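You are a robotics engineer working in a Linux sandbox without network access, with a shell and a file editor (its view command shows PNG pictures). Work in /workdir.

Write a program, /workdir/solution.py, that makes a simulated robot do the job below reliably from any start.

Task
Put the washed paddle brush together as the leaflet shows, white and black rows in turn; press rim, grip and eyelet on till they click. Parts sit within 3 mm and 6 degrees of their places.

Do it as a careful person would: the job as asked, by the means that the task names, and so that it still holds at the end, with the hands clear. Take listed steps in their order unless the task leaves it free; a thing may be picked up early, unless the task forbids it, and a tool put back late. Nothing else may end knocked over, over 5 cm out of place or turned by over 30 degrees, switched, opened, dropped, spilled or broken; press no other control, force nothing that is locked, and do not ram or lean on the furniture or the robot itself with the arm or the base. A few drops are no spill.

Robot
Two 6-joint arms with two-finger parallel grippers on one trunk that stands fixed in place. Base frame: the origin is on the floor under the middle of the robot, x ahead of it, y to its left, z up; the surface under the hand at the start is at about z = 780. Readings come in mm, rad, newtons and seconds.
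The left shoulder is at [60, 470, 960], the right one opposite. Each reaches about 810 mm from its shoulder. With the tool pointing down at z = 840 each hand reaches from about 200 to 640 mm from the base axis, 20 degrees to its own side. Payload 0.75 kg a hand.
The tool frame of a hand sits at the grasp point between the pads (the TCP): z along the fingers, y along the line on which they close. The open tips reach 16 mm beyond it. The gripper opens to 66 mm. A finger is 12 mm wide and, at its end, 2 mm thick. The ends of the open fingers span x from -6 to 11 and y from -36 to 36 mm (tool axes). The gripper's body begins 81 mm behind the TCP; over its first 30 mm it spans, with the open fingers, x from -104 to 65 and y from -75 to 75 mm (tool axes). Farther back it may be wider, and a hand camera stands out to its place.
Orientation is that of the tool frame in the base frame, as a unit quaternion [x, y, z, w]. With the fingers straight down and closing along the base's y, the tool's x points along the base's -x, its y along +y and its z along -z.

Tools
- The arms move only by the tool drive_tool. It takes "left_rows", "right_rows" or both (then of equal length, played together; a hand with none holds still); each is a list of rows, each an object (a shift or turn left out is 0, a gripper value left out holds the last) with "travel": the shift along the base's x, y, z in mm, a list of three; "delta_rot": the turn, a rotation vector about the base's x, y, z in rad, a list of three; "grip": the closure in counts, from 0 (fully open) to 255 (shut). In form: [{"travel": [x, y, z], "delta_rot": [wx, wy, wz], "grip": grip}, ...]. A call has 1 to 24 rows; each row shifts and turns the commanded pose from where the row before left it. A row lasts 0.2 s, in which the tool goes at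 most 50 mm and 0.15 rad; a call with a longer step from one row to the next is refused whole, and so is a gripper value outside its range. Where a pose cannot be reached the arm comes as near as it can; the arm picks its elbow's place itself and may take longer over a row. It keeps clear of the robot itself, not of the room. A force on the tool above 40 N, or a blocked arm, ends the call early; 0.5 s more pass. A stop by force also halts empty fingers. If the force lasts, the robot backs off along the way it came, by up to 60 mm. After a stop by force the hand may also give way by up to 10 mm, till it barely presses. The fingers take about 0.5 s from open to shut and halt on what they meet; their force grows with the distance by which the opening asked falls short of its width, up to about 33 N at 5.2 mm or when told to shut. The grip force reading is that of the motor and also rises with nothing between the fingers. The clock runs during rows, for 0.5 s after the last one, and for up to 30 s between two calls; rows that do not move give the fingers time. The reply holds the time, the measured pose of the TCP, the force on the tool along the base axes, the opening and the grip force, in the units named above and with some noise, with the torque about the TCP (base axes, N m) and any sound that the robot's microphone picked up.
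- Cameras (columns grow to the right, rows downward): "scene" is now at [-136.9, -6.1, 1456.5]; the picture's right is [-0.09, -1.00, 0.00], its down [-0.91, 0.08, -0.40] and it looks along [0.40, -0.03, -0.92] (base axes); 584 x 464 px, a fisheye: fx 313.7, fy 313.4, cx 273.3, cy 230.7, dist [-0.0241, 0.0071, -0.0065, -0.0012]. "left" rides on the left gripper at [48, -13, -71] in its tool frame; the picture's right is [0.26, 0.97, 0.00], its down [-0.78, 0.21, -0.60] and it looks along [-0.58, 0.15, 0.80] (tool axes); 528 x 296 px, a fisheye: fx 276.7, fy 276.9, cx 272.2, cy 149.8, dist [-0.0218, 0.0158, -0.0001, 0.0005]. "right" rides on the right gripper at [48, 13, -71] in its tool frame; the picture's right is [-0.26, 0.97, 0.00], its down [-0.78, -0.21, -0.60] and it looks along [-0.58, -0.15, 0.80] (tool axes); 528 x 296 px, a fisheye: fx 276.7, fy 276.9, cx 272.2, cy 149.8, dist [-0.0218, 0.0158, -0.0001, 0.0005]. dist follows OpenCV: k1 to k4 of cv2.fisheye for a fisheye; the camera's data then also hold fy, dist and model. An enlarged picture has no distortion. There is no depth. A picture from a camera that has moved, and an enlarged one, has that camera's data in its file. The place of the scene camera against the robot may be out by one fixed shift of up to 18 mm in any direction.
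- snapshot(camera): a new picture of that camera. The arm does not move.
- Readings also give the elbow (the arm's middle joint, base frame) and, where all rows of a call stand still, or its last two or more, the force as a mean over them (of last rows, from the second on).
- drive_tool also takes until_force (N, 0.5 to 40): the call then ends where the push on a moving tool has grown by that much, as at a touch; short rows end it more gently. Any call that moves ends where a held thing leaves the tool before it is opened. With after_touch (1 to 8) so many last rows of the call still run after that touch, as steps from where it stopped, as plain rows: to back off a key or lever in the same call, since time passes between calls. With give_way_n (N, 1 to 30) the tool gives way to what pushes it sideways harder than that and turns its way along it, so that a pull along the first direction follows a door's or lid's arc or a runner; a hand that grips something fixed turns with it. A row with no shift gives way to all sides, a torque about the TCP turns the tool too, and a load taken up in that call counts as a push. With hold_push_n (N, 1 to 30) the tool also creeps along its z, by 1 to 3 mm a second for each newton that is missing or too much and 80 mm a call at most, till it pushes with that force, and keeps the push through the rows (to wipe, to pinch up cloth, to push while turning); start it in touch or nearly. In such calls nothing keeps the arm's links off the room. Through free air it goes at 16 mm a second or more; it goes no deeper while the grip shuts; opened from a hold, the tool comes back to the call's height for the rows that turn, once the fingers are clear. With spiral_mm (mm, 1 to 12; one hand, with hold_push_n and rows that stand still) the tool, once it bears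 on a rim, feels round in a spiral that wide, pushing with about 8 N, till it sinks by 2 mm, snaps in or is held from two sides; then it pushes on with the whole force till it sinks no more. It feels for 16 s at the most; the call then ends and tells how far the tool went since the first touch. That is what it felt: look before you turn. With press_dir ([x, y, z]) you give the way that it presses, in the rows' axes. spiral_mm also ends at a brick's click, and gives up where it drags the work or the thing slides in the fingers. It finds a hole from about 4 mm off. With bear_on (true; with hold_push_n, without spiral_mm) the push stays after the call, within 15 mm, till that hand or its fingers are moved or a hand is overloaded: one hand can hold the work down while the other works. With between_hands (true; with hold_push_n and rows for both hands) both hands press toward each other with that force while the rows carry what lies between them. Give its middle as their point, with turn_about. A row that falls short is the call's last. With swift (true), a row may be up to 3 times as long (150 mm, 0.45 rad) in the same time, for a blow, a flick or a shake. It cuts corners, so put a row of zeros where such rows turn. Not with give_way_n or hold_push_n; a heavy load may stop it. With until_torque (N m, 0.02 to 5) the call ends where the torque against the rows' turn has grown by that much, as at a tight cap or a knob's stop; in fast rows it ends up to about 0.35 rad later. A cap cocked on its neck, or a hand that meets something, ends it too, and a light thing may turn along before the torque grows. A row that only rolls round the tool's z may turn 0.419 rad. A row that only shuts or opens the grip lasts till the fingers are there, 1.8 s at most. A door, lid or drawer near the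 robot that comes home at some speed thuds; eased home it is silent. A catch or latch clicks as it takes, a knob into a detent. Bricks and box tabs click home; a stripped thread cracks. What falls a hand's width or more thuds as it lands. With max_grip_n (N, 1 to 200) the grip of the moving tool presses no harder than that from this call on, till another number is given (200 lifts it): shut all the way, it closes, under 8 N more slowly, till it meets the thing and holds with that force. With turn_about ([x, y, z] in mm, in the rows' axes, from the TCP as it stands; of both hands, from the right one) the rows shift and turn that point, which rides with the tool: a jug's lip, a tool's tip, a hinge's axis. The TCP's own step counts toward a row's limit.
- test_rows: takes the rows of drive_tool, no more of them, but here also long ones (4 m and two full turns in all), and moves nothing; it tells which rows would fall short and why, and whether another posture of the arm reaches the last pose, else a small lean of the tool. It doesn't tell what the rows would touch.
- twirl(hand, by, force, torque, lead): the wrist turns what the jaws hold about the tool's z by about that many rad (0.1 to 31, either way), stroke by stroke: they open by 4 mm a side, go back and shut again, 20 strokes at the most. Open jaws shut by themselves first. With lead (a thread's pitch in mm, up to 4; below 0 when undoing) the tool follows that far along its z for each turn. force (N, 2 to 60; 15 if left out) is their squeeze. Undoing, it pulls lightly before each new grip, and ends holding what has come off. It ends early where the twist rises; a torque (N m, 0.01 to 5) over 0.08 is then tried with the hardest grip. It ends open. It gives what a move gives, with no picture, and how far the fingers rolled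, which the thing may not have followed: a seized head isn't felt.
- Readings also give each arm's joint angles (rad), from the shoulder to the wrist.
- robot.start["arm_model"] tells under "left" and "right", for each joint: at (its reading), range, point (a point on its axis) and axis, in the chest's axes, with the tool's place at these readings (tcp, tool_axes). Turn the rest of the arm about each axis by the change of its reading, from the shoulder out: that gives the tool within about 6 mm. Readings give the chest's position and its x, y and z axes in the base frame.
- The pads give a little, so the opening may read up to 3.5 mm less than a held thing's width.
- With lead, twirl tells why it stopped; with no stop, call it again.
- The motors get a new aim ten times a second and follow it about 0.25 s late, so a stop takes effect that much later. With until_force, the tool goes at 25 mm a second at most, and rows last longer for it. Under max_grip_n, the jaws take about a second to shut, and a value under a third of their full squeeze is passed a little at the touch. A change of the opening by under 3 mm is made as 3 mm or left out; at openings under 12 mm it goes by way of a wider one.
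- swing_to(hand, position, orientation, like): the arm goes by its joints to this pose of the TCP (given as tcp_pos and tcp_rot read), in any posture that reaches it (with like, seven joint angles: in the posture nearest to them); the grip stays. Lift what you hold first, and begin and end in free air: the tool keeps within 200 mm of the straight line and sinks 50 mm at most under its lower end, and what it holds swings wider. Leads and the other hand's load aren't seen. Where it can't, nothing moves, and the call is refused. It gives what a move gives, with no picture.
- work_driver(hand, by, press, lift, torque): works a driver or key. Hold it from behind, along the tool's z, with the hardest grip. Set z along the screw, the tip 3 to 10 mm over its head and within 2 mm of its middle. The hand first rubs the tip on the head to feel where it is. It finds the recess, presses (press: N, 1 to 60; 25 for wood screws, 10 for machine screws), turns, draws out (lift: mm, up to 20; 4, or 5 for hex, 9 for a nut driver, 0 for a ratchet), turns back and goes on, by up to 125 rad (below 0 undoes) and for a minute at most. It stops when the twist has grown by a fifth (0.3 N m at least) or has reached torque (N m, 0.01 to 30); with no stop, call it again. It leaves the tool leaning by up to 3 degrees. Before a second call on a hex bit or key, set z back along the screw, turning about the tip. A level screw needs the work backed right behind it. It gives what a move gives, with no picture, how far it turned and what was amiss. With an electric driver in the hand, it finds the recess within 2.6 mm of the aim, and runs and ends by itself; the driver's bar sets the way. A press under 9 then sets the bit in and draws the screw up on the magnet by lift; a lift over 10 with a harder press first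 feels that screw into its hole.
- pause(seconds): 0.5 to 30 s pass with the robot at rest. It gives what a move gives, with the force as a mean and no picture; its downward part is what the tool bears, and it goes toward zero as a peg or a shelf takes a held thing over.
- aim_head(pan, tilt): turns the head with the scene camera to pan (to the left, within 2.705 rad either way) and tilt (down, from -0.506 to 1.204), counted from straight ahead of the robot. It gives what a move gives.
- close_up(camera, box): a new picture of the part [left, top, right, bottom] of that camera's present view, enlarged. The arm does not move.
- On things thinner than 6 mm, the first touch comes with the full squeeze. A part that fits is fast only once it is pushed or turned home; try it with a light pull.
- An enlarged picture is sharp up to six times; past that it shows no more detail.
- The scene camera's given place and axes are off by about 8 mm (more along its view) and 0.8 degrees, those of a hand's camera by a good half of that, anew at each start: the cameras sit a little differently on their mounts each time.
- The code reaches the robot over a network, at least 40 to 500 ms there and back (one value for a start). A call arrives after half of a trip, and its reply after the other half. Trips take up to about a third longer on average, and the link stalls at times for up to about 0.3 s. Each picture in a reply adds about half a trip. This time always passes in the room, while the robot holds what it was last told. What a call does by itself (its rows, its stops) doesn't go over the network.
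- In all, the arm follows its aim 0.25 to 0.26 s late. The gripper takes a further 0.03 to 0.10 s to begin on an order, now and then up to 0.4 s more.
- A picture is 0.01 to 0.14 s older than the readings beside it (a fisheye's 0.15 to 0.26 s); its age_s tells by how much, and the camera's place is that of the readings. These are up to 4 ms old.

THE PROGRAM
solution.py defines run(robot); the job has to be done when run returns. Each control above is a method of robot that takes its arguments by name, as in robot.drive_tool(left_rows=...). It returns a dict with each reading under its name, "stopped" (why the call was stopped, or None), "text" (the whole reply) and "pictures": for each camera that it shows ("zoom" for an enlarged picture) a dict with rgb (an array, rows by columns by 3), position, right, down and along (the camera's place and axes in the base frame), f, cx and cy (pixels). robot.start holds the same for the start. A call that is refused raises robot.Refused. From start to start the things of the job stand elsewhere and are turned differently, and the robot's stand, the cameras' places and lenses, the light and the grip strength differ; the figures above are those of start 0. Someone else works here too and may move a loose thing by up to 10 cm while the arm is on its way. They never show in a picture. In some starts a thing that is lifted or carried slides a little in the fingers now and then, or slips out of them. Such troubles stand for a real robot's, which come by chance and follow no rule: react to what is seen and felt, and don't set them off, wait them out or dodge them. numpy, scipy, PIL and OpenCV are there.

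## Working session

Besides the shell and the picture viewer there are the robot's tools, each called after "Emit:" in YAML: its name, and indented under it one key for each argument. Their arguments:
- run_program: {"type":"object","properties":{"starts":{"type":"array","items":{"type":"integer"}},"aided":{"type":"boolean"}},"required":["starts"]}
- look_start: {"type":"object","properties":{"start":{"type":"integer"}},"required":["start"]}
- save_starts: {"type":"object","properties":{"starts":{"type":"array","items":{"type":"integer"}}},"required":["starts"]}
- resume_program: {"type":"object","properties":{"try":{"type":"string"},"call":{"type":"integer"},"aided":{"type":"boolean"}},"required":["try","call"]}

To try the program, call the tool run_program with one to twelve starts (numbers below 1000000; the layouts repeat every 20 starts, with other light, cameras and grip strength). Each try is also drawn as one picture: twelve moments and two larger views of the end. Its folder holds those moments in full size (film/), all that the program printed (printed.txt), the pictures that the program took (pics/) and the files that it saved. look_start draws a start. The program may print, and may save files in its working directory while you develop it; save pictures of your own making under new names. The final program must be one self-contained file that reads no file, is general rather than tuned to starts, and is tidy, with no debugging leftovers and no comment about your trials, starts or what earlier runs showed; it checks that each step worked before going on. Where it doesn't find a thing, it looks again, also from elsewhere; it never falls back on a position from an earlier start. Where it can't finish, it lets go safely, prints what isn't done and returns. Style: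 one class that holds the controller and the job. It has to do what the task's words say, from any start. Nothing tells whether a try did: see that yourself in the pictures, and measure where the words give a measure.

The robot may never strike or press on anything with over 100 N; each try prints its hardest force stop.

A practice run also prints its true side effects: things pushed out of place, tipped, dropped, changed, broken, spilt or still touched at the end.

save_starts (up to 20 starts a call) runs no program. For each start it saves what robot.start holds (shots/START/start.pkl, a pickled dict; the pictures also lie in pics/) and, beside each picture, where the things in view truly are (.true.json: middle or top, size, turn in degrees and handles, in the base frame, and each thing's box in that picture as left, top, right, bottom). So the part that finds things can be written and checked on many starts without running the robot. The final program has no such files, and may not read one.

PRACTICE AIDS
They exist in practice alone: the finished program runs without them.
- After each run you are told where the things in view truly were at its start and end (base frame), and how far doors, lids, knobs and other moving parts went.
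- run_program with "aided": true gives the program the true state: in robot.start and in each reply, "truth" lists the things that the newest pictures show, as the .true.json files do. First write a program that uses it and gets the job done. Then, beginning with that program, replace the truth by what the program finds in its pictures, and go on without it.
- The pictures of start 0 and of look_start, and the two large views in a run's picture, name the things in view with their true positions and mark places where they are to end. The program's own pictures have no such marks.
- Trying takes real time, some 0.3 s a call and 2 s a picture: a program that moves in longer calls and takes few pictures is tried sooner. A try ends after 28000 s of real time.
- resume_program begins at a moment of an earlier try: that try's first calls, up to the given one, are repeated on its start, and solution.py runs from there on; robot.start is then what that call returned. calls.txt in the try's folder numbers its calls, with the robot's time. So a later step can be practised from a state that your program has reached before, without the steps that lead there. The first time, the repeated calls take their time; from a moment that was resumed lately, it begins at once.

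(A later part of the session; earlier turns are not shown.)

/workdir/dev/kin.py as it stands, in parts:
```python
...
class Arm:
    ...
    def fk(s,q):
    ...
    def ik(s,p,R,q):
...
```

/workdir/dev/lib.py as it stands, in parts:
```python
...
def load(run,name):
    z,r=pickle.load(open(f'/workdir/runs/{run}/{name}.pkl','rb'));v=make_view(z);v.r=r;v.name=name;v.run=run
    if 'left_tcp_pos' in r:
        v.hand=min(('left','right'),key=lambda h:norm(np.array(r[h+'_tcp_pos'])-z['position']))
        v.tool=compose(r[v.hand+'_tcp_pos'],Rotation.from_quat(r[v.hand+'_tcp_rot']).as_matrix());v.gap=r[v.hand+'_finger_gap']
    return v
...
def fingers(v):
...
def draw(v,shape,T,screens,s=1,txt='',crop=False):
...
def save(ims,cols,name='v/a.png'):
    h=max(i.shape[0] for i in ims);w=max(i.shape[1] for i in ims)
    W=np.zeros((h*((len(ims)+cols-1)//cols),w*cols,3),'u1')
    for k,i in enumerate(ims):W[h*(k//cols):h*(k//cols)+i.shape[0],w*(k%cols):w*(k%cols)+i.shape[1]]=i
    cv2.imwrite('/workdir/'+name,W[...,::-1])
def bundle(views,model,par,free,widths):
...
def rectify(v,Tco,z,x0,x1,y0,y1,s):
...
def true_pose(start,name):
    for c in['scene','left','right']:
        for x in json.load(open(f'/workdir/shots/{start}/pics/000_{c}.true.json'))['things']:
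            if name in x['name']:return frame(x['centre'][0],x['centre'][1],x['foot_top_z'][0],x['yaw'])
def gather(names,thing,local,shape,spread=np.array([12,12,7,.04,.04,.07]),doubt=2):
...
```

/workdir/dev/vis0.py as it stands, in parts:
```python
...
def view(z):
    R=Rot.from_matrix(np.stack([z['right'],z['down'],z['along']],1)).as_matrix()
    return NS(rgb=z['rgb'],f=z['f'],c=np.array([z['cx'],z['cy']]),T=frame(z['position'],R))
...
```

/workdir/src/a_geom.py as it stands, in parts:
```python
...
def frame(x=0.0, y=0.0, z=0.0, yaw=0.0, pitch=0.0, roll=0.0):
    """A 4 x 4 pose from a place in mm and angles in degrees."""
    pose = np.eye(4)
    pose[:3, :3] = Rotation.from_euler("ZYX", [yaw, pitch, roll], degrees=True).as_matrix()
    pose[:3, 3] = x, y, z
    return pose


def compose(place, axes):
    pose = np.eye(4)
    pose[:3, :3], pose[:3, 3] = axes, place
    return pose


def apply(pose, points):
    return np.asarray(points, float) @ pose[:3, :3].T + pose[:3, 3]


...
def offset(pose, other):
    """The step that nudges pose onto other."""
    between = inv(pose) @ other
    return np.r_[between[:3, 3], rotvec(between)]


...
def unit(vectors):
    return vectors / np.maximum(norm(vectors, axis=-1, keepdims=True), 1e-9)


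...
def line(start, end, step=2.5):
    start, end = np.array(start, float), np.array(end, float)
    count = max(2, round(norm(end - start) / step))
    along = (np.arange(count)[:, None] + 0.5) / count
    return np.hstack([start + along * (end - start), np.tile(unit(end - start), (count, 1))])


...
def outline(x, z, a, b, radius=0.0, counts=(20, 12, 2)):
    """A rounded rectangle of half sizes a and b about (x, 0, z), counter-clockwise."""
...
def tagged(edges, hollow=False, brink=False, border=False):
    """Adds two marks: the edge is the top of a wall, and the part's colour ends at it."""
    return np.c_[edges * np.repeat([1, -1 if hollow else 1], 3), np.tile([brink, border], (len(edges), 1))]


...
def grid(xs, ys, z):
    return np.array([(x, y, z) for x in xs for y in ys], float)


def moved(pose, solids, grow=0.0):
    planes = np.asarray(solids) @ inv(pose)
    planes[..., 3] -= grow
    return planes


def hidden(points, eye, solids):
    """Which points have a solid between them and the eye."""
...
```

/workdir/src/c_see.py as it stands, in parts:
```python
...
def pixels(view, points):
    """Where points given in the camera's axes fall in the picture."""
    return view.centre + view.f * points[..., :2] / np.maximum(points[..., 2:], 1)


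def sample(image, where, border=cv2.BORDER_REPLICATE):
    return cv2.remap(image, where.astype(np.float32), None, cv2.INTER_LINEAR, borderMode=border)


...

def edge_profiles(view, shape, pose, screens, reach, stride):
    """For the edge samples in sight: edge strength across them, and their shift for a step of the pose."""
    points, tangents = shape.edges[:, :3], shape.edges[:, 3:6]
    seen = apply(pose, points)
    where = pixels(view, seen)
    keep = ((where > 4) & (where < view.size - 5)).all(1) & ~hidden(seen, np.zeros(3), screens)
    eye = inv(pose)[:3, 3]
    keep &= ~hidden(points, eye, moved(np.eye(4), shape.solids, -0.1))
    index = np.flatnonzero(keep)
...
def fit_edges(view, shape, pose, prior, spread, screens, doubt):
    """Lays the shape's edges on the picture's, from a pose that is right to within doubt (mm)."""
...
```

View /workdir/v/a.png

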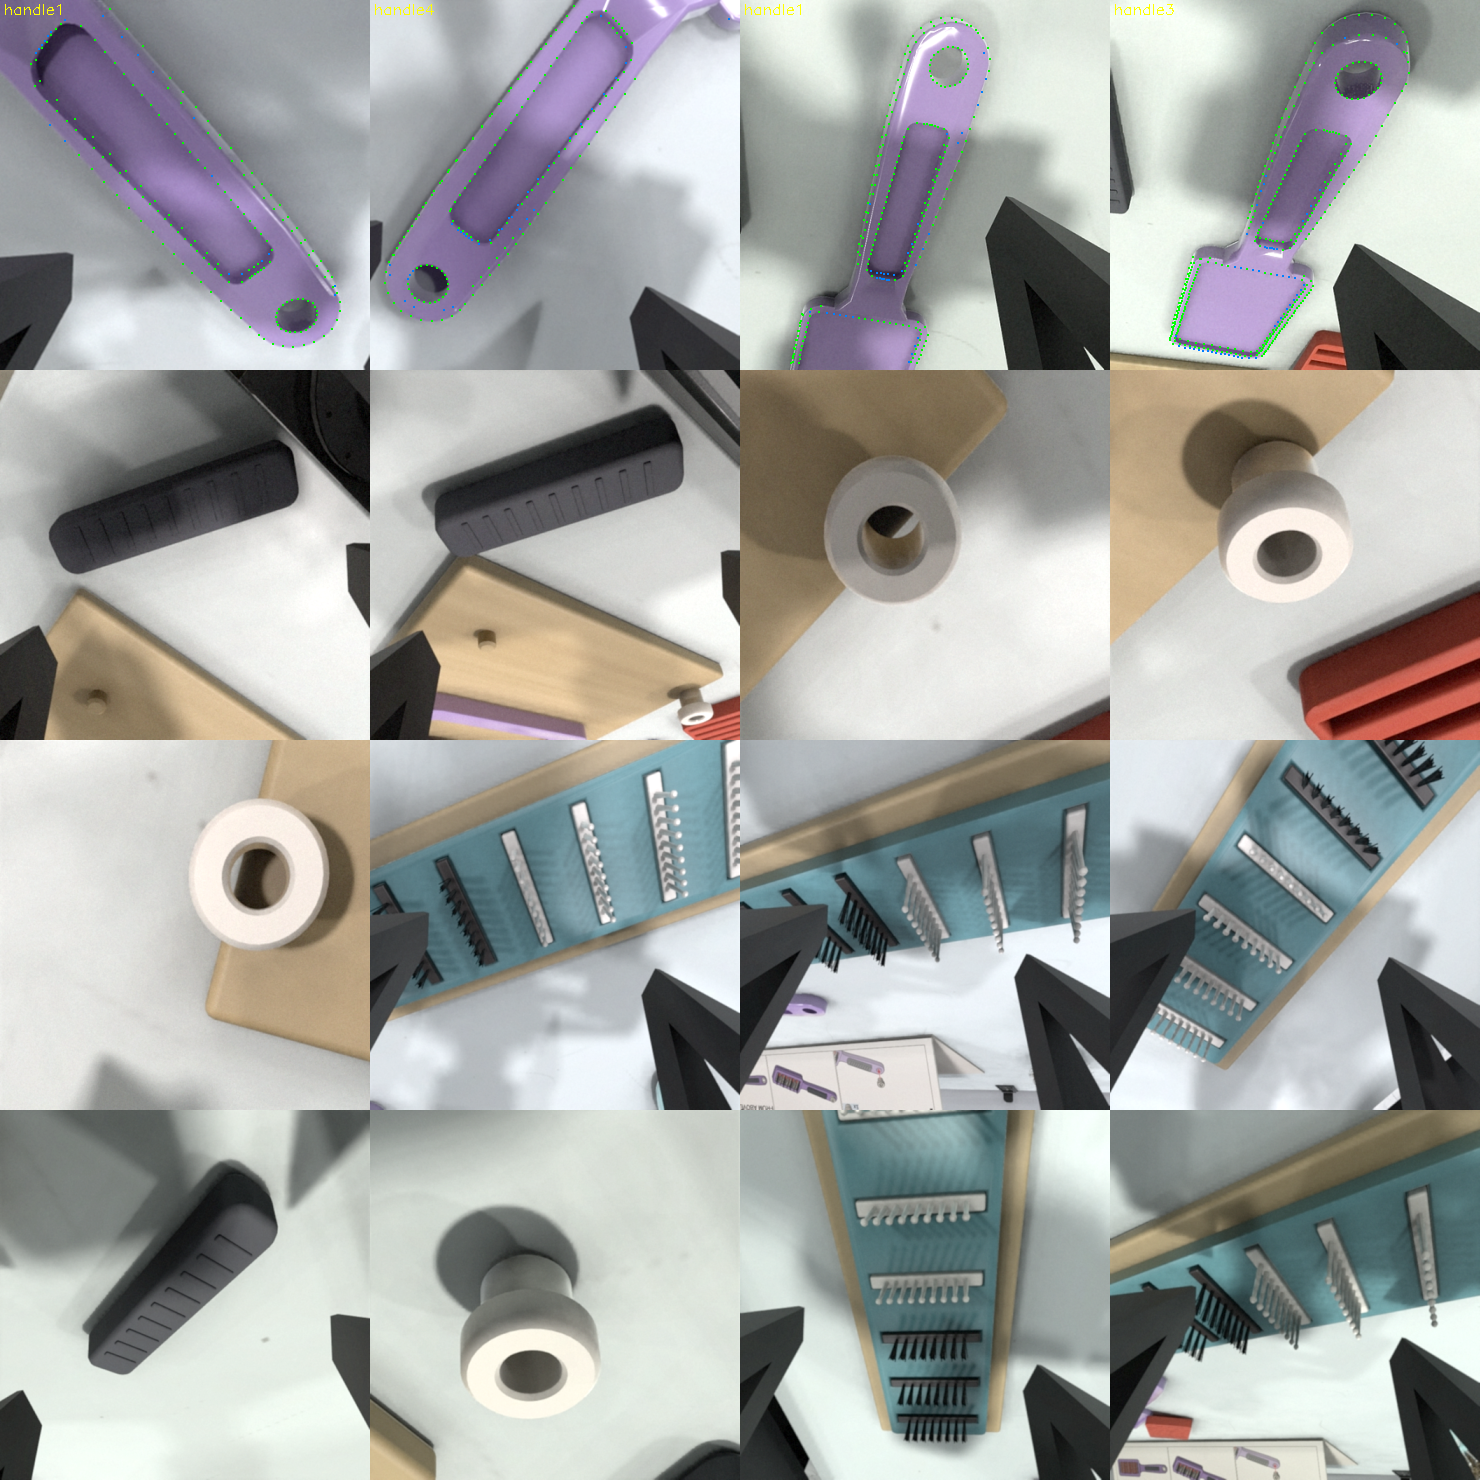

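```bash
cd /workdir; cat > dev/m_rest.py <<'EOF'
from lib import *
def grip(p):
    E=[tagged(outline(0,p['h'],p['a'],p['b'],p['r'],(30,8,3)),brink=1,border=1),tagged(outline(0,p['z0'],33,p['b0'],p['r'],(20,6,3)))]
    E+=[tagged(line((k*p['p']+s*p['w'],-p['l'],12),(k*p['p']+s*p['w'],p['l'],12),3)) for k in range(-4,5) for s in(-1,1)]
    S=[box(-30,30,-7.2,7.2,0.5,10.5),box(-32.5,32.5,-4,4,.5,10.5)]
    return SimpleNamespace(edges=np.vstack(E),solids=np.array(S),colour='dark',inside=np.vstack([outline(0,z,31.5,6,3,(14,3,1))[:,:3] for z in(2,10)]),around=np.vstack([outline(0,z,35.5,10,6,(20,5,2))[:,:3] for z in(0,12)]))
par=dict(h=11,a=33,b=7.5,r=4.5,z0=0,b0=7.5,p=5.6,w=.6,l=4.5)
V=gather({'007_start3':'grip0 grip1 grip2 grip3','007_start16':'grip0 grip1 grip2 grip3','004_start0':'grip0 grip1 grip2 grip3'},'handle grip',frame(),grip(par),doubt=1.5)
par=bundle(V,grip,par,list(par),[5,4,3,2,2,1.5,1.5,1,1])
ims=[draw(v,grip(par),v.T,v.scr,.7,v.name,True) for v in V[1::3]]
def rack(p):
    E=[tagged(outline(0,16,p['a'],p['b'],2,(40,14,1)),brink=1,border=1),tagged(outline(0,p['zb'],p['a'],p['b'],2,(20,6,1)),border=1)]
    S=[box(-p['a']+.5,p['a']-.5,-p['b'],p['b'],0,16)]
    for k in range(-3,4):
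        E+=[tagged(outline(k*27,16,p['w'],p['l'],0,(3,10,0)),hollow=1,border=1)];S.append(box(k*27-2,k*27+2,-18.5,18.5,16,34))
    return SimpleNamespace(edges=np.vstack(E),solids=np.array(S),colour='teal',inside=np.vstack([outline(0,16,p['a']-2,p['b']-2,0,(40,10,0))[:,:3],grid([k*27+d for k in range(-3,4) for d in(-5.5,5.5)],(-18,-6,6,18),16)]),around=np.vstack([outline(0,z,p['a']+3,p['b']+3,0,(40,10,0))[:,:3] for z in(10,16)]+[grid(range(-81,82,27),range(-21,22,3),16.5)]))
par=dict(a=97,b=31,zb=8,w=3.2,l=23.2)
V=gather({'007_start3':'rack0 rack1 rack2 rack3 rack4 rack5','007_start16':'rack0 rack1 rack2 rack3 rack4 rack5','004_start0':'rows0 rows1 rows2 rows3'},'drying rack',frame(),rack(par),doubt=1.5)
par=bundle(V,rack,par,list(par),[9,7,5,4,3,2,2,1.5,1.5,1,1])
ims+=[draw(v,rack(par),v.T,v.scr,.7,v.name,True) for v in V[2::4]]
save(ims,4);pickle.dump([(v.run,v.name,v.T) for v in V],open('v/rackT.pkl','wb'))
EOF
rm -f v/a.png; python3 dev/m_rest.py | cut -c1-110
```

```text
cal ('007_start3', 'right') [ 41.03   8.82 -75.31] 0.92
t3 grip0 [ 1.8 -6.7 -4.2] [ 1.9  0.  -0.5] colour off [-0.  -1.9  1. ] 0.69 0.81 0.14
t3 grip1 [  5.6 -13.1  13.2] [-0.3 -0.3 -0.4] colour off [ -0.8   0.8 -10. ] 0.48 0.75 0.14
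t3 grip2 [ 3.2 -0.9 -4. ] [-1.8 -2.2 -0.9] colour off [ 0.4 -0.7  2. ] 0.67 0.85 0.15
t3 grip3 [-1.4 -3.7 -8.3] [-0.2  0.7 -0. ] colour off [ 0.1 -1.5  0.1] 0.58 0.83 0.14
cal ('007_start16', 'right') [ 45.12  11.57 -66.95] 0.88
16 grip0 [ 3.2 -2.3  4.8] [-3.8 -0.9 -6.1] colour off [0.6 2.1 3. ] 0.68 0.84 0.14
16 grip1 [ 3.8 10.5 -1.7] [ 0.1 -0.9 -6.4] colour off [ 0.1 -1.6  1.2] 0.28 0.82 0.14
16 grip2 [2.1 2.3 4.9] [ 4.3 -0.5 -5.6] colour off [ 0.6 -0.8 -0.4] 0.6 0.84 0.14
16 grip3 [-1.4  4.9  3.6] [-0.4 -1.4 -7.2] colour off [2.3 2.2 0.6] 0.58 0.85 0.14
t0 grip0 [-8.  -0.6 -8.9] [-1.5 -0.6  3.8] colour off [1.4 4.7 9.1] 0.7 0.47 0.13
t0 grip1 [ 1.7 10.4  5.3] [-3.1  1.5  2.8] colour off [-1.4  0.2 -0.6] 0.64 0.85 0.14
t0 grip2 [-2.3  0.6 -6.3] [0.5 3.7 1.3] colour off [0.9 3.3 2.9] 0.58 0.85 0.14
t0 grip3 [1.8 0.8 8.5] [-2.2  1.8  3.5] colour off [-3.4  0.1 -3.4] 0.66 0.85 0.14
res 0.27 {'h': 11.21, 'a': 33.1, 'b': 7.64, 'r': 4.93, 'z0': -0.01, 'b0': 6.78, 'p': 5.91, 'w': 0.0, 'l': 4.5}
cal ('007_start3', 'left') [ 42.5 -10.5 -71.6] 0.93
t3 rack0 [ 22.   -0.6 -15.7] [ 0.5 -3.5  2.1] colour off [-0.9  1.2 -4.3] 0.49 0.54 0.18
t3 rack1 [-20.   -0.5 -16.7] [-0.1 -3.5  1.9] colour off [ 0.6  1.4 -4.1] 0.52 0.53 0.18
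t3 rack2 [ 21.   -2.5 -13.5] [ 0.2 -1.4  2.5] colour off [ 0.  -0.1 -0.9] 0.54 0.51 0.2
t3 rack3 [ 8.4 10.  -6.3] [ 1.2 -2.5  2.8] colour off [ 4.7  4.2 -5.3] 0.57 0.44 0.17
t3 rack4 [ -7.2   4.9 -10.9] [ 1.  -1.1  2.7] colour off [ 1.2  0.5 -2.3] 0.55 0.45 0.18
t3 rack5 [-21.8   0.6 -11.8] [ 0.5 -2.3  2.6] colour off [ 7.2  0.3 -0.7] 0.5 0.5 0.18
cal ('007_start16', 'left') [ 44.93 -10.27 -66.68] 0.91
16 rack0 [ 19.4   4.9 -12. ] [ 2.7 -2.3  4.2] colour off [ 4.1  0.9 -4.3] 0.52 0.51 0.18
16 rack1 [-25.8   4.2 -11.8] [ 1.2 -3.3  3.8] colour off [-3.3 -0.8  0.5] 0.42 0.59 0.18
16 rack2 [21.9 -0.7 -8.9] [ 2.2 -1.7  4.5] colour off [ 5.5 -0.3 -3. ] 0.57 0.51 0.19
16 rack3 [35.2 11.   2.7] [ 2.5 -2.8  4.3] colour off [-3.2  1.7 -2.6] 0.47 0.49 0.17
16 rack4 [-8.2  4.5 -6.7] [ 0.  -1.1  4.7] colour off [ 1.3 -0.2 -1. ] 0.54 0.42 0.19
16 rack5 [-14.7  -1.2  -5.6] [ 0.2 -2.4  4.2] colour off [ 2.1 -0.  -3.3] 0.52 0.46 0.17
t0 rows0 [-29.9   7.1 -19. ] [-1.  -0.9  3.4] colour off [-2.2 -4.5  6.3] 0.4 0.3 0.19
t0 rows1 [ -5.4  -5.7 -11.3] [ 0.1 -1.8  3.5] colour off [ 6.2  3.2 -6.7] 0.43 0.32 0.19
t0 rows2 [-38.7  -1.1  -9.7] [ 1.6 -1.3  4.7] colour off [-0.1 -0.4  0.9] 0.32 0.32 0.18
t0 rows3 [11.6 11.8 -9.3] [ 1.3 -1.4  4.2] colour off [13.5  2.8 -4. ] 0.45 0.39 0.19
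res 0.38 {'a': 96.26, 'b': 30.53, 'zb': 7.29, 'w': 3.05, 'l': 25.7}
```

View /workdir/v/a.png

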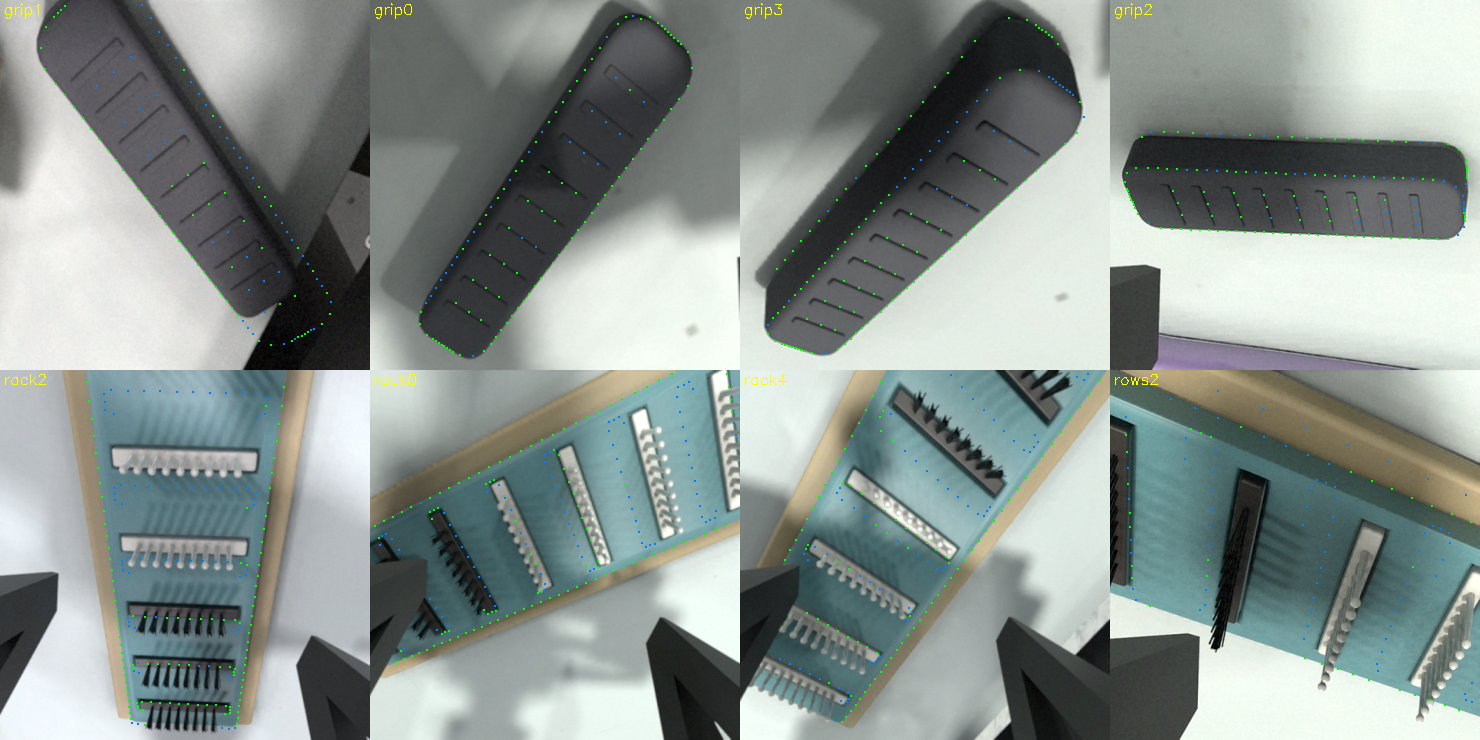

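```bash
cd /workdir; cat > /tmp/a.py <<'EOF'
import sys;sys.path.insert(0,'dev')
from lib import *
ims=[]
for r,n,d in(('007_start3','rack0',(0,0,0)),('007_start3','rack2',(0,0,0)),('007_start3','rack4',(0,0,0))):
    v=load(r,n);T=inv(v.pose)@true_pose(3,'drying rack')@frame(*d,yaw=2.3,pitch=-1.5);ims.append(rectify(v,T,19,-110,115,-42,42,6))
save(ims,1)
EOF
rm -f v/a.png; python3 /tmp/a.py
```

```text
(no output)
```

View /workdir/v/a.png

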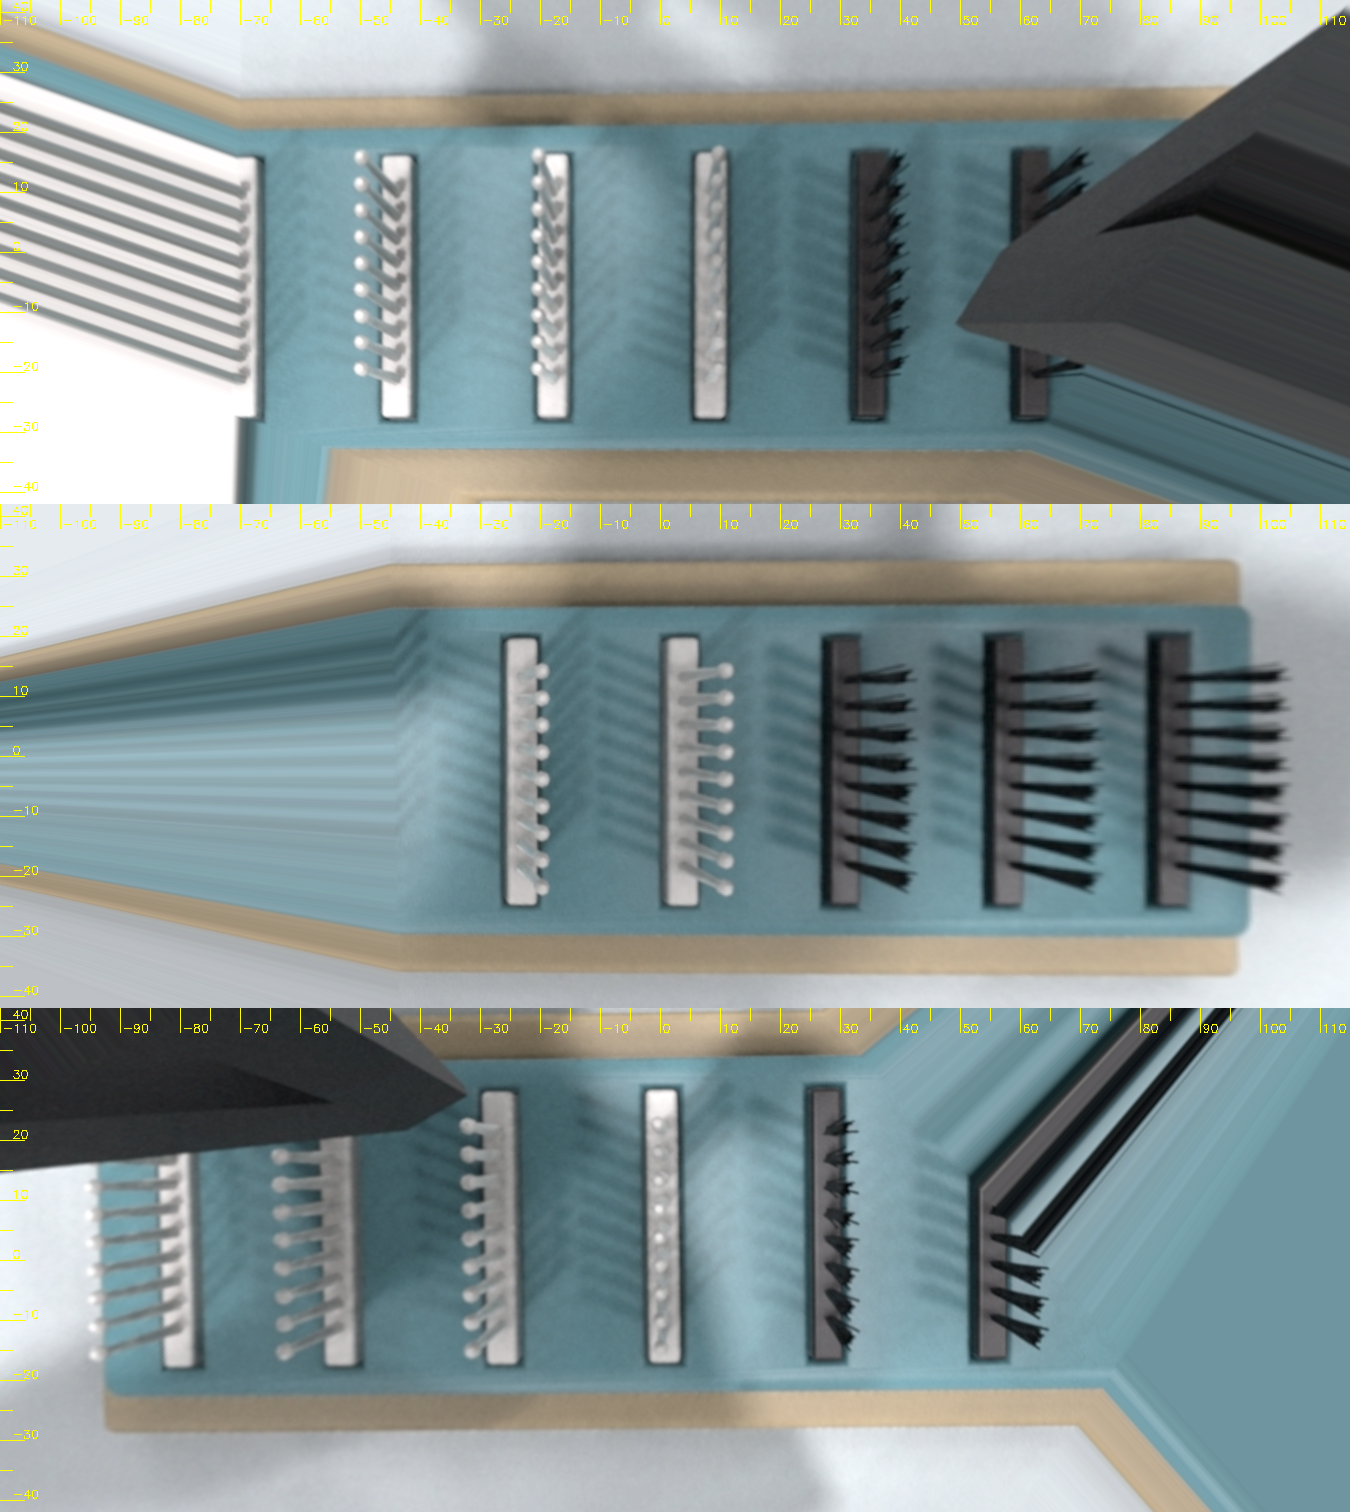

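```bash
cd /workdir; python3 - <<'EOF'
s=open('src/c_see.py').read()
s=s.replace('''def edge_profiles(''','''def fit_sweep(view, shape, poses, reach, screens):
    """A rough pose for a part without a colour: the level shift of one of the poses that meets most edges."""
    per_mm = view.f / norm(poses[0][:3, 3])
    blurred = cv2.GaussianBlur(view.smooth, (0, 0), max(0.25 * per_mm, 0.5))
    dy, dx = (change / blurred * per_mm for change in np.gradient(blurred, axis=(0, 1)))
    tensor = np.stack([(dx * dx).sum(2), 2 * (dx * dy).sum(2), (dy * dy).sum(2)], 2).astype(np.float32)
    level = view.pose[:2, :3]
    steps = np.arange(-reach, reach + 0.1, 0.8)
    shifts = grid(steps, steps, 0)[:, :2] @ level
    found = []
    for pose in poses:
        edges = shape.edges[~hidden(shape.edges[:, :3], inv(pose)[:3, 3], moved(np.eye(4), shape.solids, -0.1))]
        seen = apply(pose, edges[:, :3])
        ty, tx = unit(pixels(view, seen + 0.1 * edges[:, 3:6] @ pose[:3, :3].T) - pixels(view, seen)).T
        values = sample(tensor, pixels(view, seen + shifts[:, None]), cv2.BORDER_CONSTANT)
        across = np.sqrt(np.abs(values[..., 0] * tx * tx - values[..., 1] * tx * ty + values[..., 2] * ty * ty))
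        score = (across ** 2 / (0.5 * (values[..., 0] + values[..., 2]) + 0.5 * across ** 2 + 0.01)).mean(1)
        score[hidden(pose[:3, 3] + shifts, np.zeros(3), screens)] = 0
        found.append((score.max(), compose(pose[:3, 3] + shifts[score.argmax()], pose[:3, :3])))
    return max(found, key=lambda item: item[0])


def edge_profiles(''')
open('src/c_see.py','w').write(s)
EOF
cat > dev/m_rest2.py <<'EOF'
from lib import *
def rack(p):
    E=[tagged(outline(0,p['zt'],p['a'],p['b'],2,(40,14,1)),brink=1,border=1),tagged(outline(0,p['zb'],p['a'],p['b'],2,(20,6,1)),border=1)]
    S=[box(-p['a']+.5,p['a']-.5,-p['b']+.3,p['b']-.3,0,15)]
    for k in range(-3,4):
        E+=[tagged(outline(k*27,16,p['w'],p['l'],0,(3,10,0)),hollow=1,border=1) if k>0 else tagged(outline(k*27,p['rz'],p['rw'],p['rl'],0,(3,10,0)))];S.append(box(k*27-1.5,k*27+1.5,-17.5,17.5,16,34))
    return SimpleNamespace(edges=np.vstack(E),solids=np.array(S),colour='teal',inside=np.vstack([outline(0,16,p['a']-2,p['b']-2,0,(40,10,0))[:,:3],grid([k*27+d for k in range(-3,4) for d in(-5.5,5.5)],(-18,-6,6,18),16)]),around=np.vstack([outline(0,z,p['a']+3,p['b']+3,0,(40,10,0))[:,:3] for z in(10,16)]+[grid(range(-81,82,27),range(-21,22,3),16.5)]))
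par=dict(a=94.5,b=27.5,zb=8,zt=15.5,w=3.2,l=23,rz=16,rw=2.5,rl=22.3)
V=gather({'007_start3':'rack0 rack1 rack2 rack3 rack4 rack5','007_start16':'rack0 rack1 rack2 rack3 rack4 rack5','004_start0':'rows0 rows1 rows2 rows3'},'drying rack',frame(),rack(par),np.array([8,8,6,.04,.04,.07]),doubt=1.5)
par=bundle(V,rack,par,list(par),[4,3,2,2,1.5,1.5,1,1])
ims=[draw(v,rack(par),v.T,v.scr,.7,v.name,True) for v in V[2::4]]
def eye(p):
    E=[arc(0,0,16,p['rt']),arc(0,0,p['z1'],9),arc(0,0,p['z2'],9),arc(0,0,p['z0'],p['rs']),arc(0,0,16,p['rh']),arc(0,0,p['z3'],p['ri'])]
    S=[box(-8.9,8.9,-3.7,3.7,p['z2'],p['z1']-.5)@inv(frame(yaw=a))@np.eye(4) for a in()]
    S=[box(p['ri']+.1,8.7,-2.3,2.3,p['z2'],p['z1'])@frame(yaw=a) for a in range(0,360,30)]+[box(-5,5,-2.2,2.2,0,p['z2'])@frame(yaw=a) for a in range(0,180,45)]
    return SimpleNamespace(edges=tagged(np.vstack(E)),solids=np.array(S),colour=None)
par=dict(rt=8.2,z1=15.2,z2=9,z0=0,rs=5.6,rh=4.4,ri=3.8,z3=15.4)
V=[]
for r,ns in {'007_start3':'eyelet0 eyelet1 eyelet2 eyelet3 eyelet4 eyelet5','007_start16':'eyelet0 eyelet1 eyelet2 eyelet3','004_start0':'eye0'}.items():
    for n in ns.split():
        v=load(r,n);v.scr=fingers(v);T0=inv(v.pose)@true_pose(int(r.split('start')[1]),'eyelet');t=time.time()
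        sc,T=fit_sweep(v,eye(par),[T0@frame(z=z) for z in(-10,-5,0,5,10)],18,v.scr)
        f=fit_edges(v,eye(par),T,T0,np.array([12,12,7,.04,.04,.001]),v.scr,1);v.T=f.pose;V.append(v);o=offset(T0,v.T)
        print(n,round(sc,2),o[:3],np.degrees(o[3:]),round(f.match,2),round(time.time()-t,2))
par=bundle(V,eye,par,list(par),[6,5,4,3,2,2,1.5,1.5])
ims+=[draw(v,eye(par),v.T,v.scr,.7,v.name,True) for v in V[:4]+V[-4:]]
save(ims,4)
EOF
rm -f v/a.png; python3 dev/m_rest2.py | cut -c1-110
```

```text
cal ('007_start3', 'left') [ 42.5 -10.5 -71.6] 0.93
t3 rack0 [ 9.5 -4.7  1.3] [ 0.6 -3.8  2. ] colour off [-0.2  1.3 -4.4] 0.84 0.45 0.23
t3 rack1 [-10.   -4.   -0.5] [ 0.6 -3.9  1.7] colour off [ 2.6  1.5 -5.1] 0.41 0.49 0.19
t3 rack2 [ 4.2 -2.6  2.1] [-0.3 -1.5  2.1] colour off [-0.4  0.3 -0. ] 0.72 0.44 0.25
t3 rack3 [ 0.6 -0.1  4. ] [ 1.5 -2.4  2.8] colour off [-0.  -1.  -0.2] 0.76 0.41 0.18
t3 rack4 [0.5 6.1 5.1] [ 0.6 -2.7  3.1] colour off [-0.9 -0.5 -2.6] 0.85 0.41 0.21
t3 rack5 [0.2 2.9 4.7] [-0.3 -2.5  2.6] colour off [-0.7 -0.5 -2.2] 0.8 0.43 0.21
cal ('007_start16', 'left') [ 44.93 -10.27 -66.68] 0.91
16 rack0 [14.1  0.2  5.9] [ 1.8 -2.8  4. ] colour off [-0.1  1.2 -4.7] 0.83 0.47 0.19
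16 rack1 [-22.4  -0.7   4.4] [ 0.2 -3.4  3.7] colour off [-6.1  1.2 -4.4] 0.36 0.53 0.18
16 rack2 [ 7.1 -0.9  6.3] [ 0.9 -0.4  4.1] colour off [ 1.4 -0.2 -1.6] 0.73 0.46 0.22
16 rack3 [ 1.1  0.1 10.1] [ 3.3 -2.6  4.6] colour off [-5.1  0.8 -2.2] 0.48 0.42 0.16
16 rack4 [-1.1  5.9  8.7] [ 1.1 -1.8  4.9] colour off [-1.2 -0.5 -2.5] 0.82 0.41 0.18
16 rack5 [ 3.4  1.7 10.2] [ 0.9 -2.8  4.4] colour off [-0.1 -0.9 -1.8] 0.76 0.41 0.19
t0 rows0 [10.4  0.8  1.7] [ 0.4 -3.2  2.6] colour off [-1.7  0.6 -2.4] 0.8 0.27 0.17
t0 rows1 [-12.6  -7.7  -0.5] [ 0.9 -1.9  3.4] colour off [10.   1.9 -6.3] 0.51 0.3 0.18
t0 rows2 [-1.4 -1.5 -2. ] [ 0.4 -2.8  3. ] colour off [-8.1 -2.2  0.6] 0.58 0.3 0.16
t0 rows3 [0.2 1.  7.9] [ 0.4 -2.1  3.3] colour off [ 3.7  1.5 -3. ] 0.68 0.32 0.17
res 0.17 {'a': 94.87, 'b': 27.89, 'zb': 8.26, 'zt': 15.84, 'w': 3.49, 'l': 23.45, 'rz': 17.01, 'rw': 2.5, 'rl'
cal ('007_start3', 'right') [ 41.03   8.82 -75.31] 0.92
eyelet0 0.78 [ 4.21  4.86 -4.1 ] [-0.49  0.29 -0.  ] 0.46 0.14
eyelet1 0.87 [ 5.83  7.38 -6.57] [-0.94 -1.18 -0.  ] 0.52 0.12
eyelet2 0.86 [-1.63  3.74 -4.46] [ 0.48 -0.84  0.  ] 0.48 0.13
eyelet3 0.84 [ 1.27  0.83 -9.88] [ 0.55 -1.04 -0.  ] 0.46 0.14
eyelet4 0.93 [-3.75 12.16 -5.98] [ 0.05 -0.49  0.01] 0.47 0.11
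eyelet5 0.86 [-4.24  8.29 -7.32] [-0.42  1.15  0.  ] 0.48 0.12
cal ('007_start16', 'right') [ 45.12  11.57 -66.95] 0.88
eyelet0 0.75 [-3.38  0.86  3.1 ] [ 0.88  0.09 -0.  ] 0.44 0.12
eyelet1 0.82 [-3.54 -2.27  5.96] [ 0.13  2.05 -0.  ] 0.47 0.13
eyelet2 0.81 [ 0.52 -1.7   1.73] [0.41 2.67 0.  ] 0.52 0.13
eyelet3 0.8 [ 3.72 -0.8   2.75] [0.97 2.94 0.  ] 0.48 0.17
eye0 0.85 [-7.15 -2.31  5.3 ] [ 2.18  1.38 -0.  ] 0.4 0.17
res 0.15 {'rt': 8.18, 'z1': 15.01, 'z2': 10.31, 'z0': 1.17, 'rs': 6.17, 'rh': 4.66, 'ri': 4.02, 'z3': 15.28}
```

View /workdir/v/a.png

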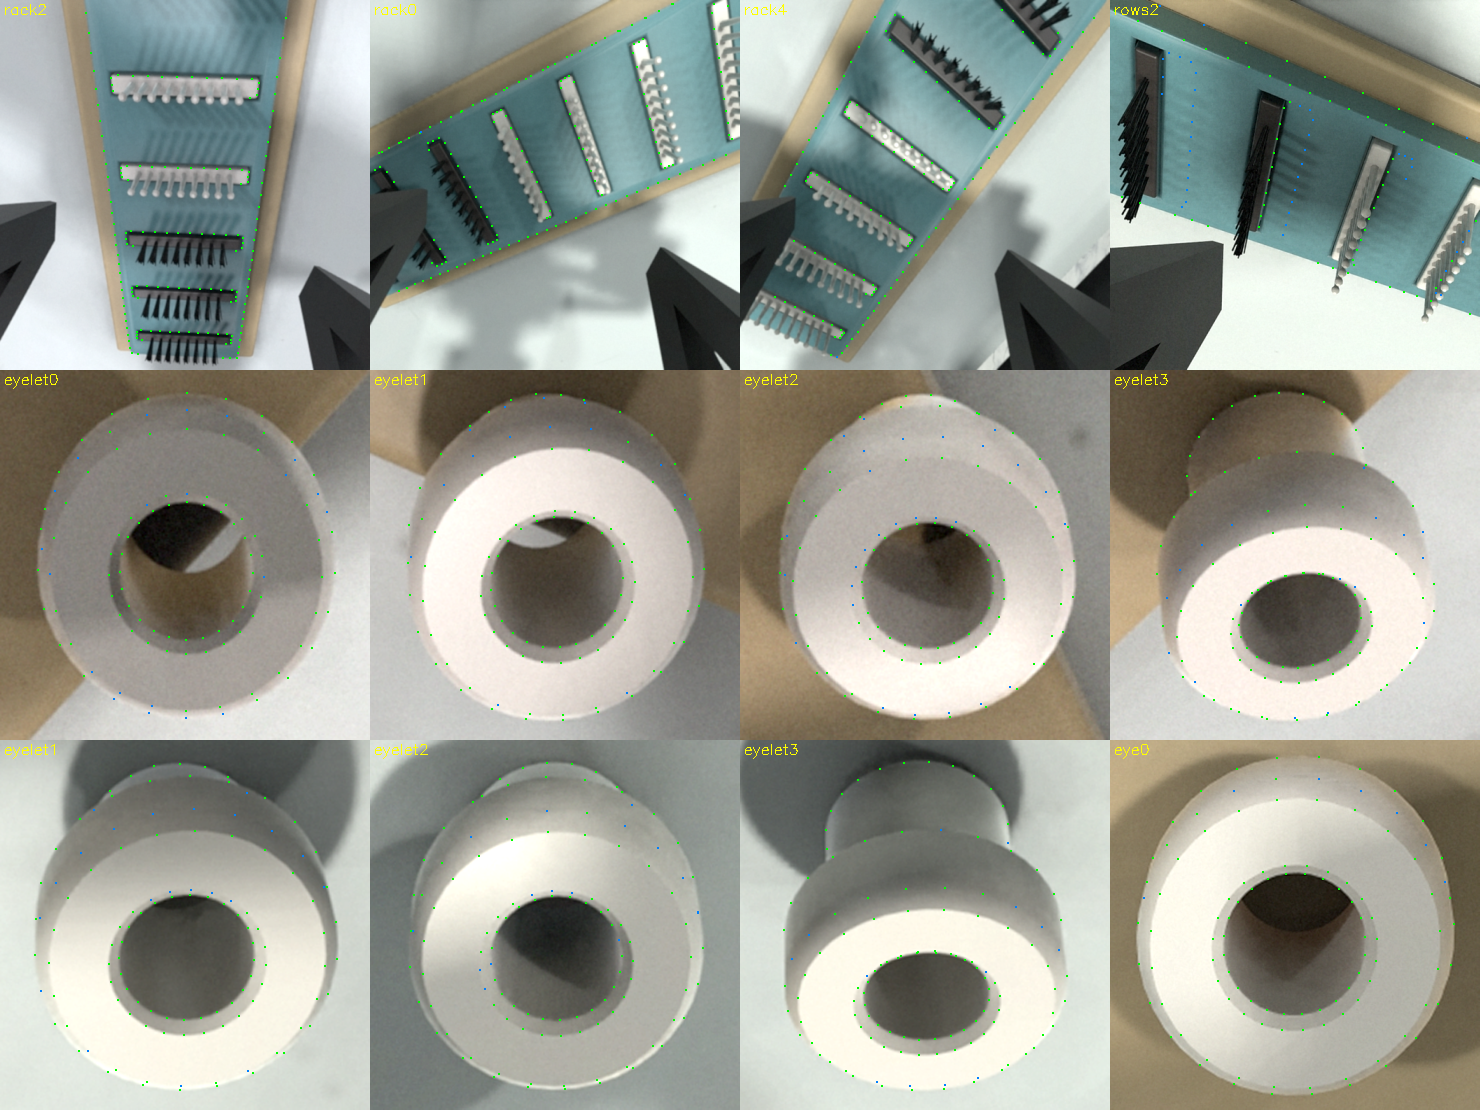

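```bash
cd /workdir; cat dev/an4.py; sed -n 100,142p solution.py | cut -c1-200; python3 - <<'EOF'
import pickle
L=pickle.load(open('runs/008_start3/log.pkl','rb'))
print(type(L),len(L)); x=L[0] if isinstance(L,list) else L; print([type(a) for a in x]); print(str(L[5])[:1500])
st=pickle.load(open('shots/3/start.pkl','rb'));print(st['arm_model']['left'])
EOF
```

```text
import sys,pickle,numpy as np
sys.path.insert(0,'dev')
from kin import *
n=sys.argv[1]
st=pickle.load(open(f'shots/{n}/start.pkl','rb'));log=pickle.load(open(f'runs/008_start{n}/log.pkl','rb'))
qp=None
for tag,h,(p,R),r in log[int(sys.argv[2]):int(sys.argv[3])]:
    a=Arm(st,h)
    qm=np.array(r[h+'_joint angles'])[[0,1,3,4,5,6]]
    qc=a.ik(p,R,qm);m=np.array(r[h+'_tcp_pos'])
    u=np.array([0.66,-0.75 if h=='left' else 0.75,0]);B=np.array([u,[-u[1],u[0],0],[0,0,1]])
    if qp is None: qp=qm;cp=p;mp=m;t=0
    f=lambda x,k='%.1f':' '.join(k%v for v in x+0.)
    print(tag,'%.1f'%(r['time_s']-t),f((B@(p-cp)).round(1),'%g'),'|',f(B@(m-mp)),'|',f(B@(m-p)),'|',f((qc-qm)*1e3,'%.0f'))
    qp=qm;cp=p;mp=m;t=r['time_s']
    def reach(s,h,p,R):
        return np.linalg.norm(np.array(p)-199.7*R[:,2]-s.SH[h])
    def az(s,h,p):
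        d=np.array(p)-s.SH[h];return np.degrees(np.arctan2(d[1],d[0]))
    def go(s,h,p,R,**kw):
        assert s.reach(h,p,R)<598,(p,s.reach(h,p,R))
        s.move(h,p,R,**kw)
        if s.last['stopped']: print(s.last['stopped']);s.cmd[h]=s.pose(h)
        e=np.linalg.norm(s.pose(h)[0]-s.cmd[h][0])
        if e>14:print('desync',e,s.last['text'][:300]);s.cmd[h]=s.pose(h)
    def see(s,h,P,dyaw,pitch,dist,size,name,off=20):
        c,A,_=s.cam(h)
        R=tool(s.az(h,P)+dyaw,pitch)
        ray=A@np.array([0,-np.sin(np.radians(off)),np.cos(np.radians(off))])
        t=np.array(P)-R@(c+dist*ray)
        low=min((t+R@np.array(v))[2] for v in[(-104,0,-81),(65,0,-81),(0,0,16),(75,0,-71)])
        if s.reach(h,t,R)>595 or low<818: print('skip',name,round(s.reach(h,t,R)),round(low));return
        p0,R0=s.cmd[h]
        ang=np.linalg.norm(Rot.from_matrix(R@R0.T).as_rotvec())
        if ang>2.0:
            mid=(p0+t)/2;mid[2]=max(mid[2],870);Rm=tool(s.az(h,P))
            if s.reach(h,mid,Rm)<595:s.go(h,mid,Rm)
        s.go(h,t,R);s.last=s.r.pause(seconds=0.5)
        s.zoom(h,P,size,name)
def run(robot):
    b=D(robot);log=[]
    def rec(tag,h):
        log.append((tag,h,b.cmd[h],{k:v for k,v in b.last.items() if k not in('pictures','arm_model','truth')}))
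    def swing(h,p,R):
        b.last=robot.swing_to(hand=h,position=[float(x) for x in p],orientation=Rot.from_matrix(R).as_quat().tolist());b.cmd[h]=(np.array(p,float),R)
    b.go('left',[280,450,1000],down(0));b.go('right',[280,-450,1000],down(0))
    for h in('left','right'):
        u=np.array([0.66,-0.75 if h=='left' else 0.75,0]);v=np.array([-u[1],u[0],0]);z=np.array([0,0,1.])
        for rad in((400,560) if h=='left' else (490,)):
            P=b.SH[h]+rad*u;P[2]=850;R=tool(0)
            swing(h,P,R);rec(f'{rad}swing',h)
            b.last=robot.pause(seconds=2);rec('wait',h)
            for d in[4*z]*10+[-4*z]*11+[3*u]*5+[-3*u]*6+[2.2*v]*4+[-2.2*v]*5:
                b.move(h,b.cmd[h][0]+d);rec('ramp',h)
            for d in[.5*v]*7+[.5*u]*0+[-.5*v]*9:
                swing(h,b.cmd[h][0]+d,R);rec('sw',h)
        b.go(h,[280,450 if h=='left' else -450,1000],down(0))
    pickle.dump(log,open('log.pkl','wb'))
<class 'list'> 177
[<class 'str'>, <class 'str'>, <class 'tuple'>, <class 'dict'>]
('ramp', 'left', (array([324., 170., 866.]), array([[-1.,  0.,  0.],
       [ 0.,  1.,  0.],
       [ 0.,  0., -1.]])), {'stopped': None, 'text': "time_s: 12.2\nleft_tcp_pos: [319.4, 174.8, 851.5]\nleft_tcp_rot: [-0.002, 1.0, 0.017, -0.014]\nleft_ft_force: [0.4, 0.1, -2.2]\nleft_moment: [-0.07, -0.07, -0.01]\nleft_finger_gap: 66.0\nleft_grasp_force: 0.0\nleft_joint angles: [0.85, 0.339, 0.0, 1.843, 0.0, 1.002, 0.855]\nleft_elbow: [162.9, 352.9, 1222.8]\nright_tcp_pos: [277.3, -450.2, 1006.9]\nright_tcp_rot: [-0.001, 1.0, 0.005, -0.004]\nright_ft_force: [1.9, 0.8, 1.5]\nright_moment: [-0.02, 0.07, -0.01]\nright_finger_gap: 66.0\nright_grasp_force: 0.0\nright_joint angles: [0.08, -0.447, 0.0, 2.183, 0.012, 1.414, 0.075]\nright_elbow: [-16.0, -476.1, 1256.1]\nleft joints allow a turn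 about the tool's z of: [3.84, -2.094]\nchest position: [0.0, 0.0, 960.0]\nchest axes: [[1.0, 0.0, 0.0], [0.0, 1.0, 0.0], [0.0, 0.0, 1.0]]\nhead pan, tilt: [0.414, 0.934]", 'time_s': 12.2, 'left_tcp_pos': [319.4, 174.8, 851.5], 'left_tcp_rot': [-0.002, 1.0, 0.017, -0.014], 'left_ft_force': [0.4, 0.1, -2.2], 'left_moment': [-0.07, -0.07, -0.01], 'left_finger_gap': 66.0, 'left_grasp_force': 0.0, 'left_joint angles': [0.85, 0.339, 0.0, 1.843, 0.0, 1.002, 0.855], 'left_elbow': [162.9, 352.9, 1222.8], 'right_tcp_pos': [277.3, -450.2, 1006.9], 'right_tcp_rot': [-0.001, 1.0, 0.005, -0.004], 'right_ft_force': [1.9, 0.8, 1.5], 'right_moment': [-0.02, 0.07, -0.01], 'right_finger_gap': 66.0, 'right_grasp_force'
{'at': [0.31137, -0.00035, 0.0, 1.71095, -0.00157, 1.44723, 0.3091], 'range': [[-3.05433, 3.05433], [-1.81514, 1.22173], [0.0, 0.0], [0.03491, 3.10669], [-3.05433, 3.05433], [-1.8326, 2.19911], [-3.05433, 3.05433]], 'point': [[60.0, 470.0, -48.0], [60.0, 470.0, 0.0], [60.0, 470.0, 0.0], [116.6, 451.8, 300.0], [305.1, 391.1, 272.2], [399.4, 360.8, 258.2], [397.8, 361.5, 153.5]], 'axis': [[0.0, 0.0, -1.0], [0.3063, 0.9519, 0.0], [0.0, 0.0, 0.0], [0.3063, 0.9519, 0.0], [-0.9426, 0.3033, 0.1393], [0.3065, 0.9519, 0.0016], [0.0149, -0.0065, 0.9999]], 'slides': [False, False, False, False, False, False, False], 'tcp': [396.5, 362.1, 58.5], 'tool_axes': [[-0.9999, 0.0016, 0.0141], [0.0017, 1.0, 0.0065], [-0.0141, 0.0065, -0.9999]]}
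```

```bash
cd /workdir; cat > /tmp/a.py <<'EOF'
import sys,pickle,numpy as np
sys.path.insert(0,'dev')
from kin import *
np.set_printoptions(suppress=True,precision=2,linewidth=150)
st=pickle.load(open(f'shots/3/start.pkl','rb'));log=pickle.load(open(f'runs/008_start3/log.pkl','rb'))
G={}
for tag,h,(p,R),r in log:
    a=Arm(st,h);qm=np.array(r[h+'_joint angles'])[[0,1,3,4,5,6]];qc=a.ik(p,R,qm);J=a.fk(qm)[2];J[:3]/=1000
    tau=J.T@np.r_[r[h+'_ft_force'],r[h+'_moment']]
    if 'swing' in tag:key=tag
    G.setdefault(key,[]).append(np.r_[qc-qm,tau])
for k,v in G.items():
    v=np.array(v);print(k,[ (np.polyfit(v[:,i],v[:,6+i],1).round(2).tolist(),round(np.corrcoef(v[:,i],v[:,6+i])[0,1],2)) for i in range(6)])
EOF
python3 /tmp/a.py | sed 's/np.float64//g'
```

```text
400swing [([-1.86, -0.02], (-0.02)), ([-34.45, -0.48], (-0.63)), ([-128.42, -0.7], (-0.88)), ([4.44, -0.0], (0.04)), ([46.08, -0.1], (0.32)), ([-3.36, -0.02], (-0.35))]
560swing [([-18.87, -0.03], (-0.13)), ([7.92, 0.35], (0.13)), ([-144.98, -0.74], (-0.87)), ([-3367.71, 9.07], (-0.21)), ([219.71, 0.4], (0.76)), ([-0.8, -0.01], (-0.07))]
490swing [([-5.75, -0.03], (-0.04)), ([-25.68, -0.29], (-0.51)), ([-139.06, -1.31], (-0.85)), ([-27.53, 0.04], (-0.25)), ([75.69, -0.41], (0.38)), ([-1.55, 0.0], (-0.15))]
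```

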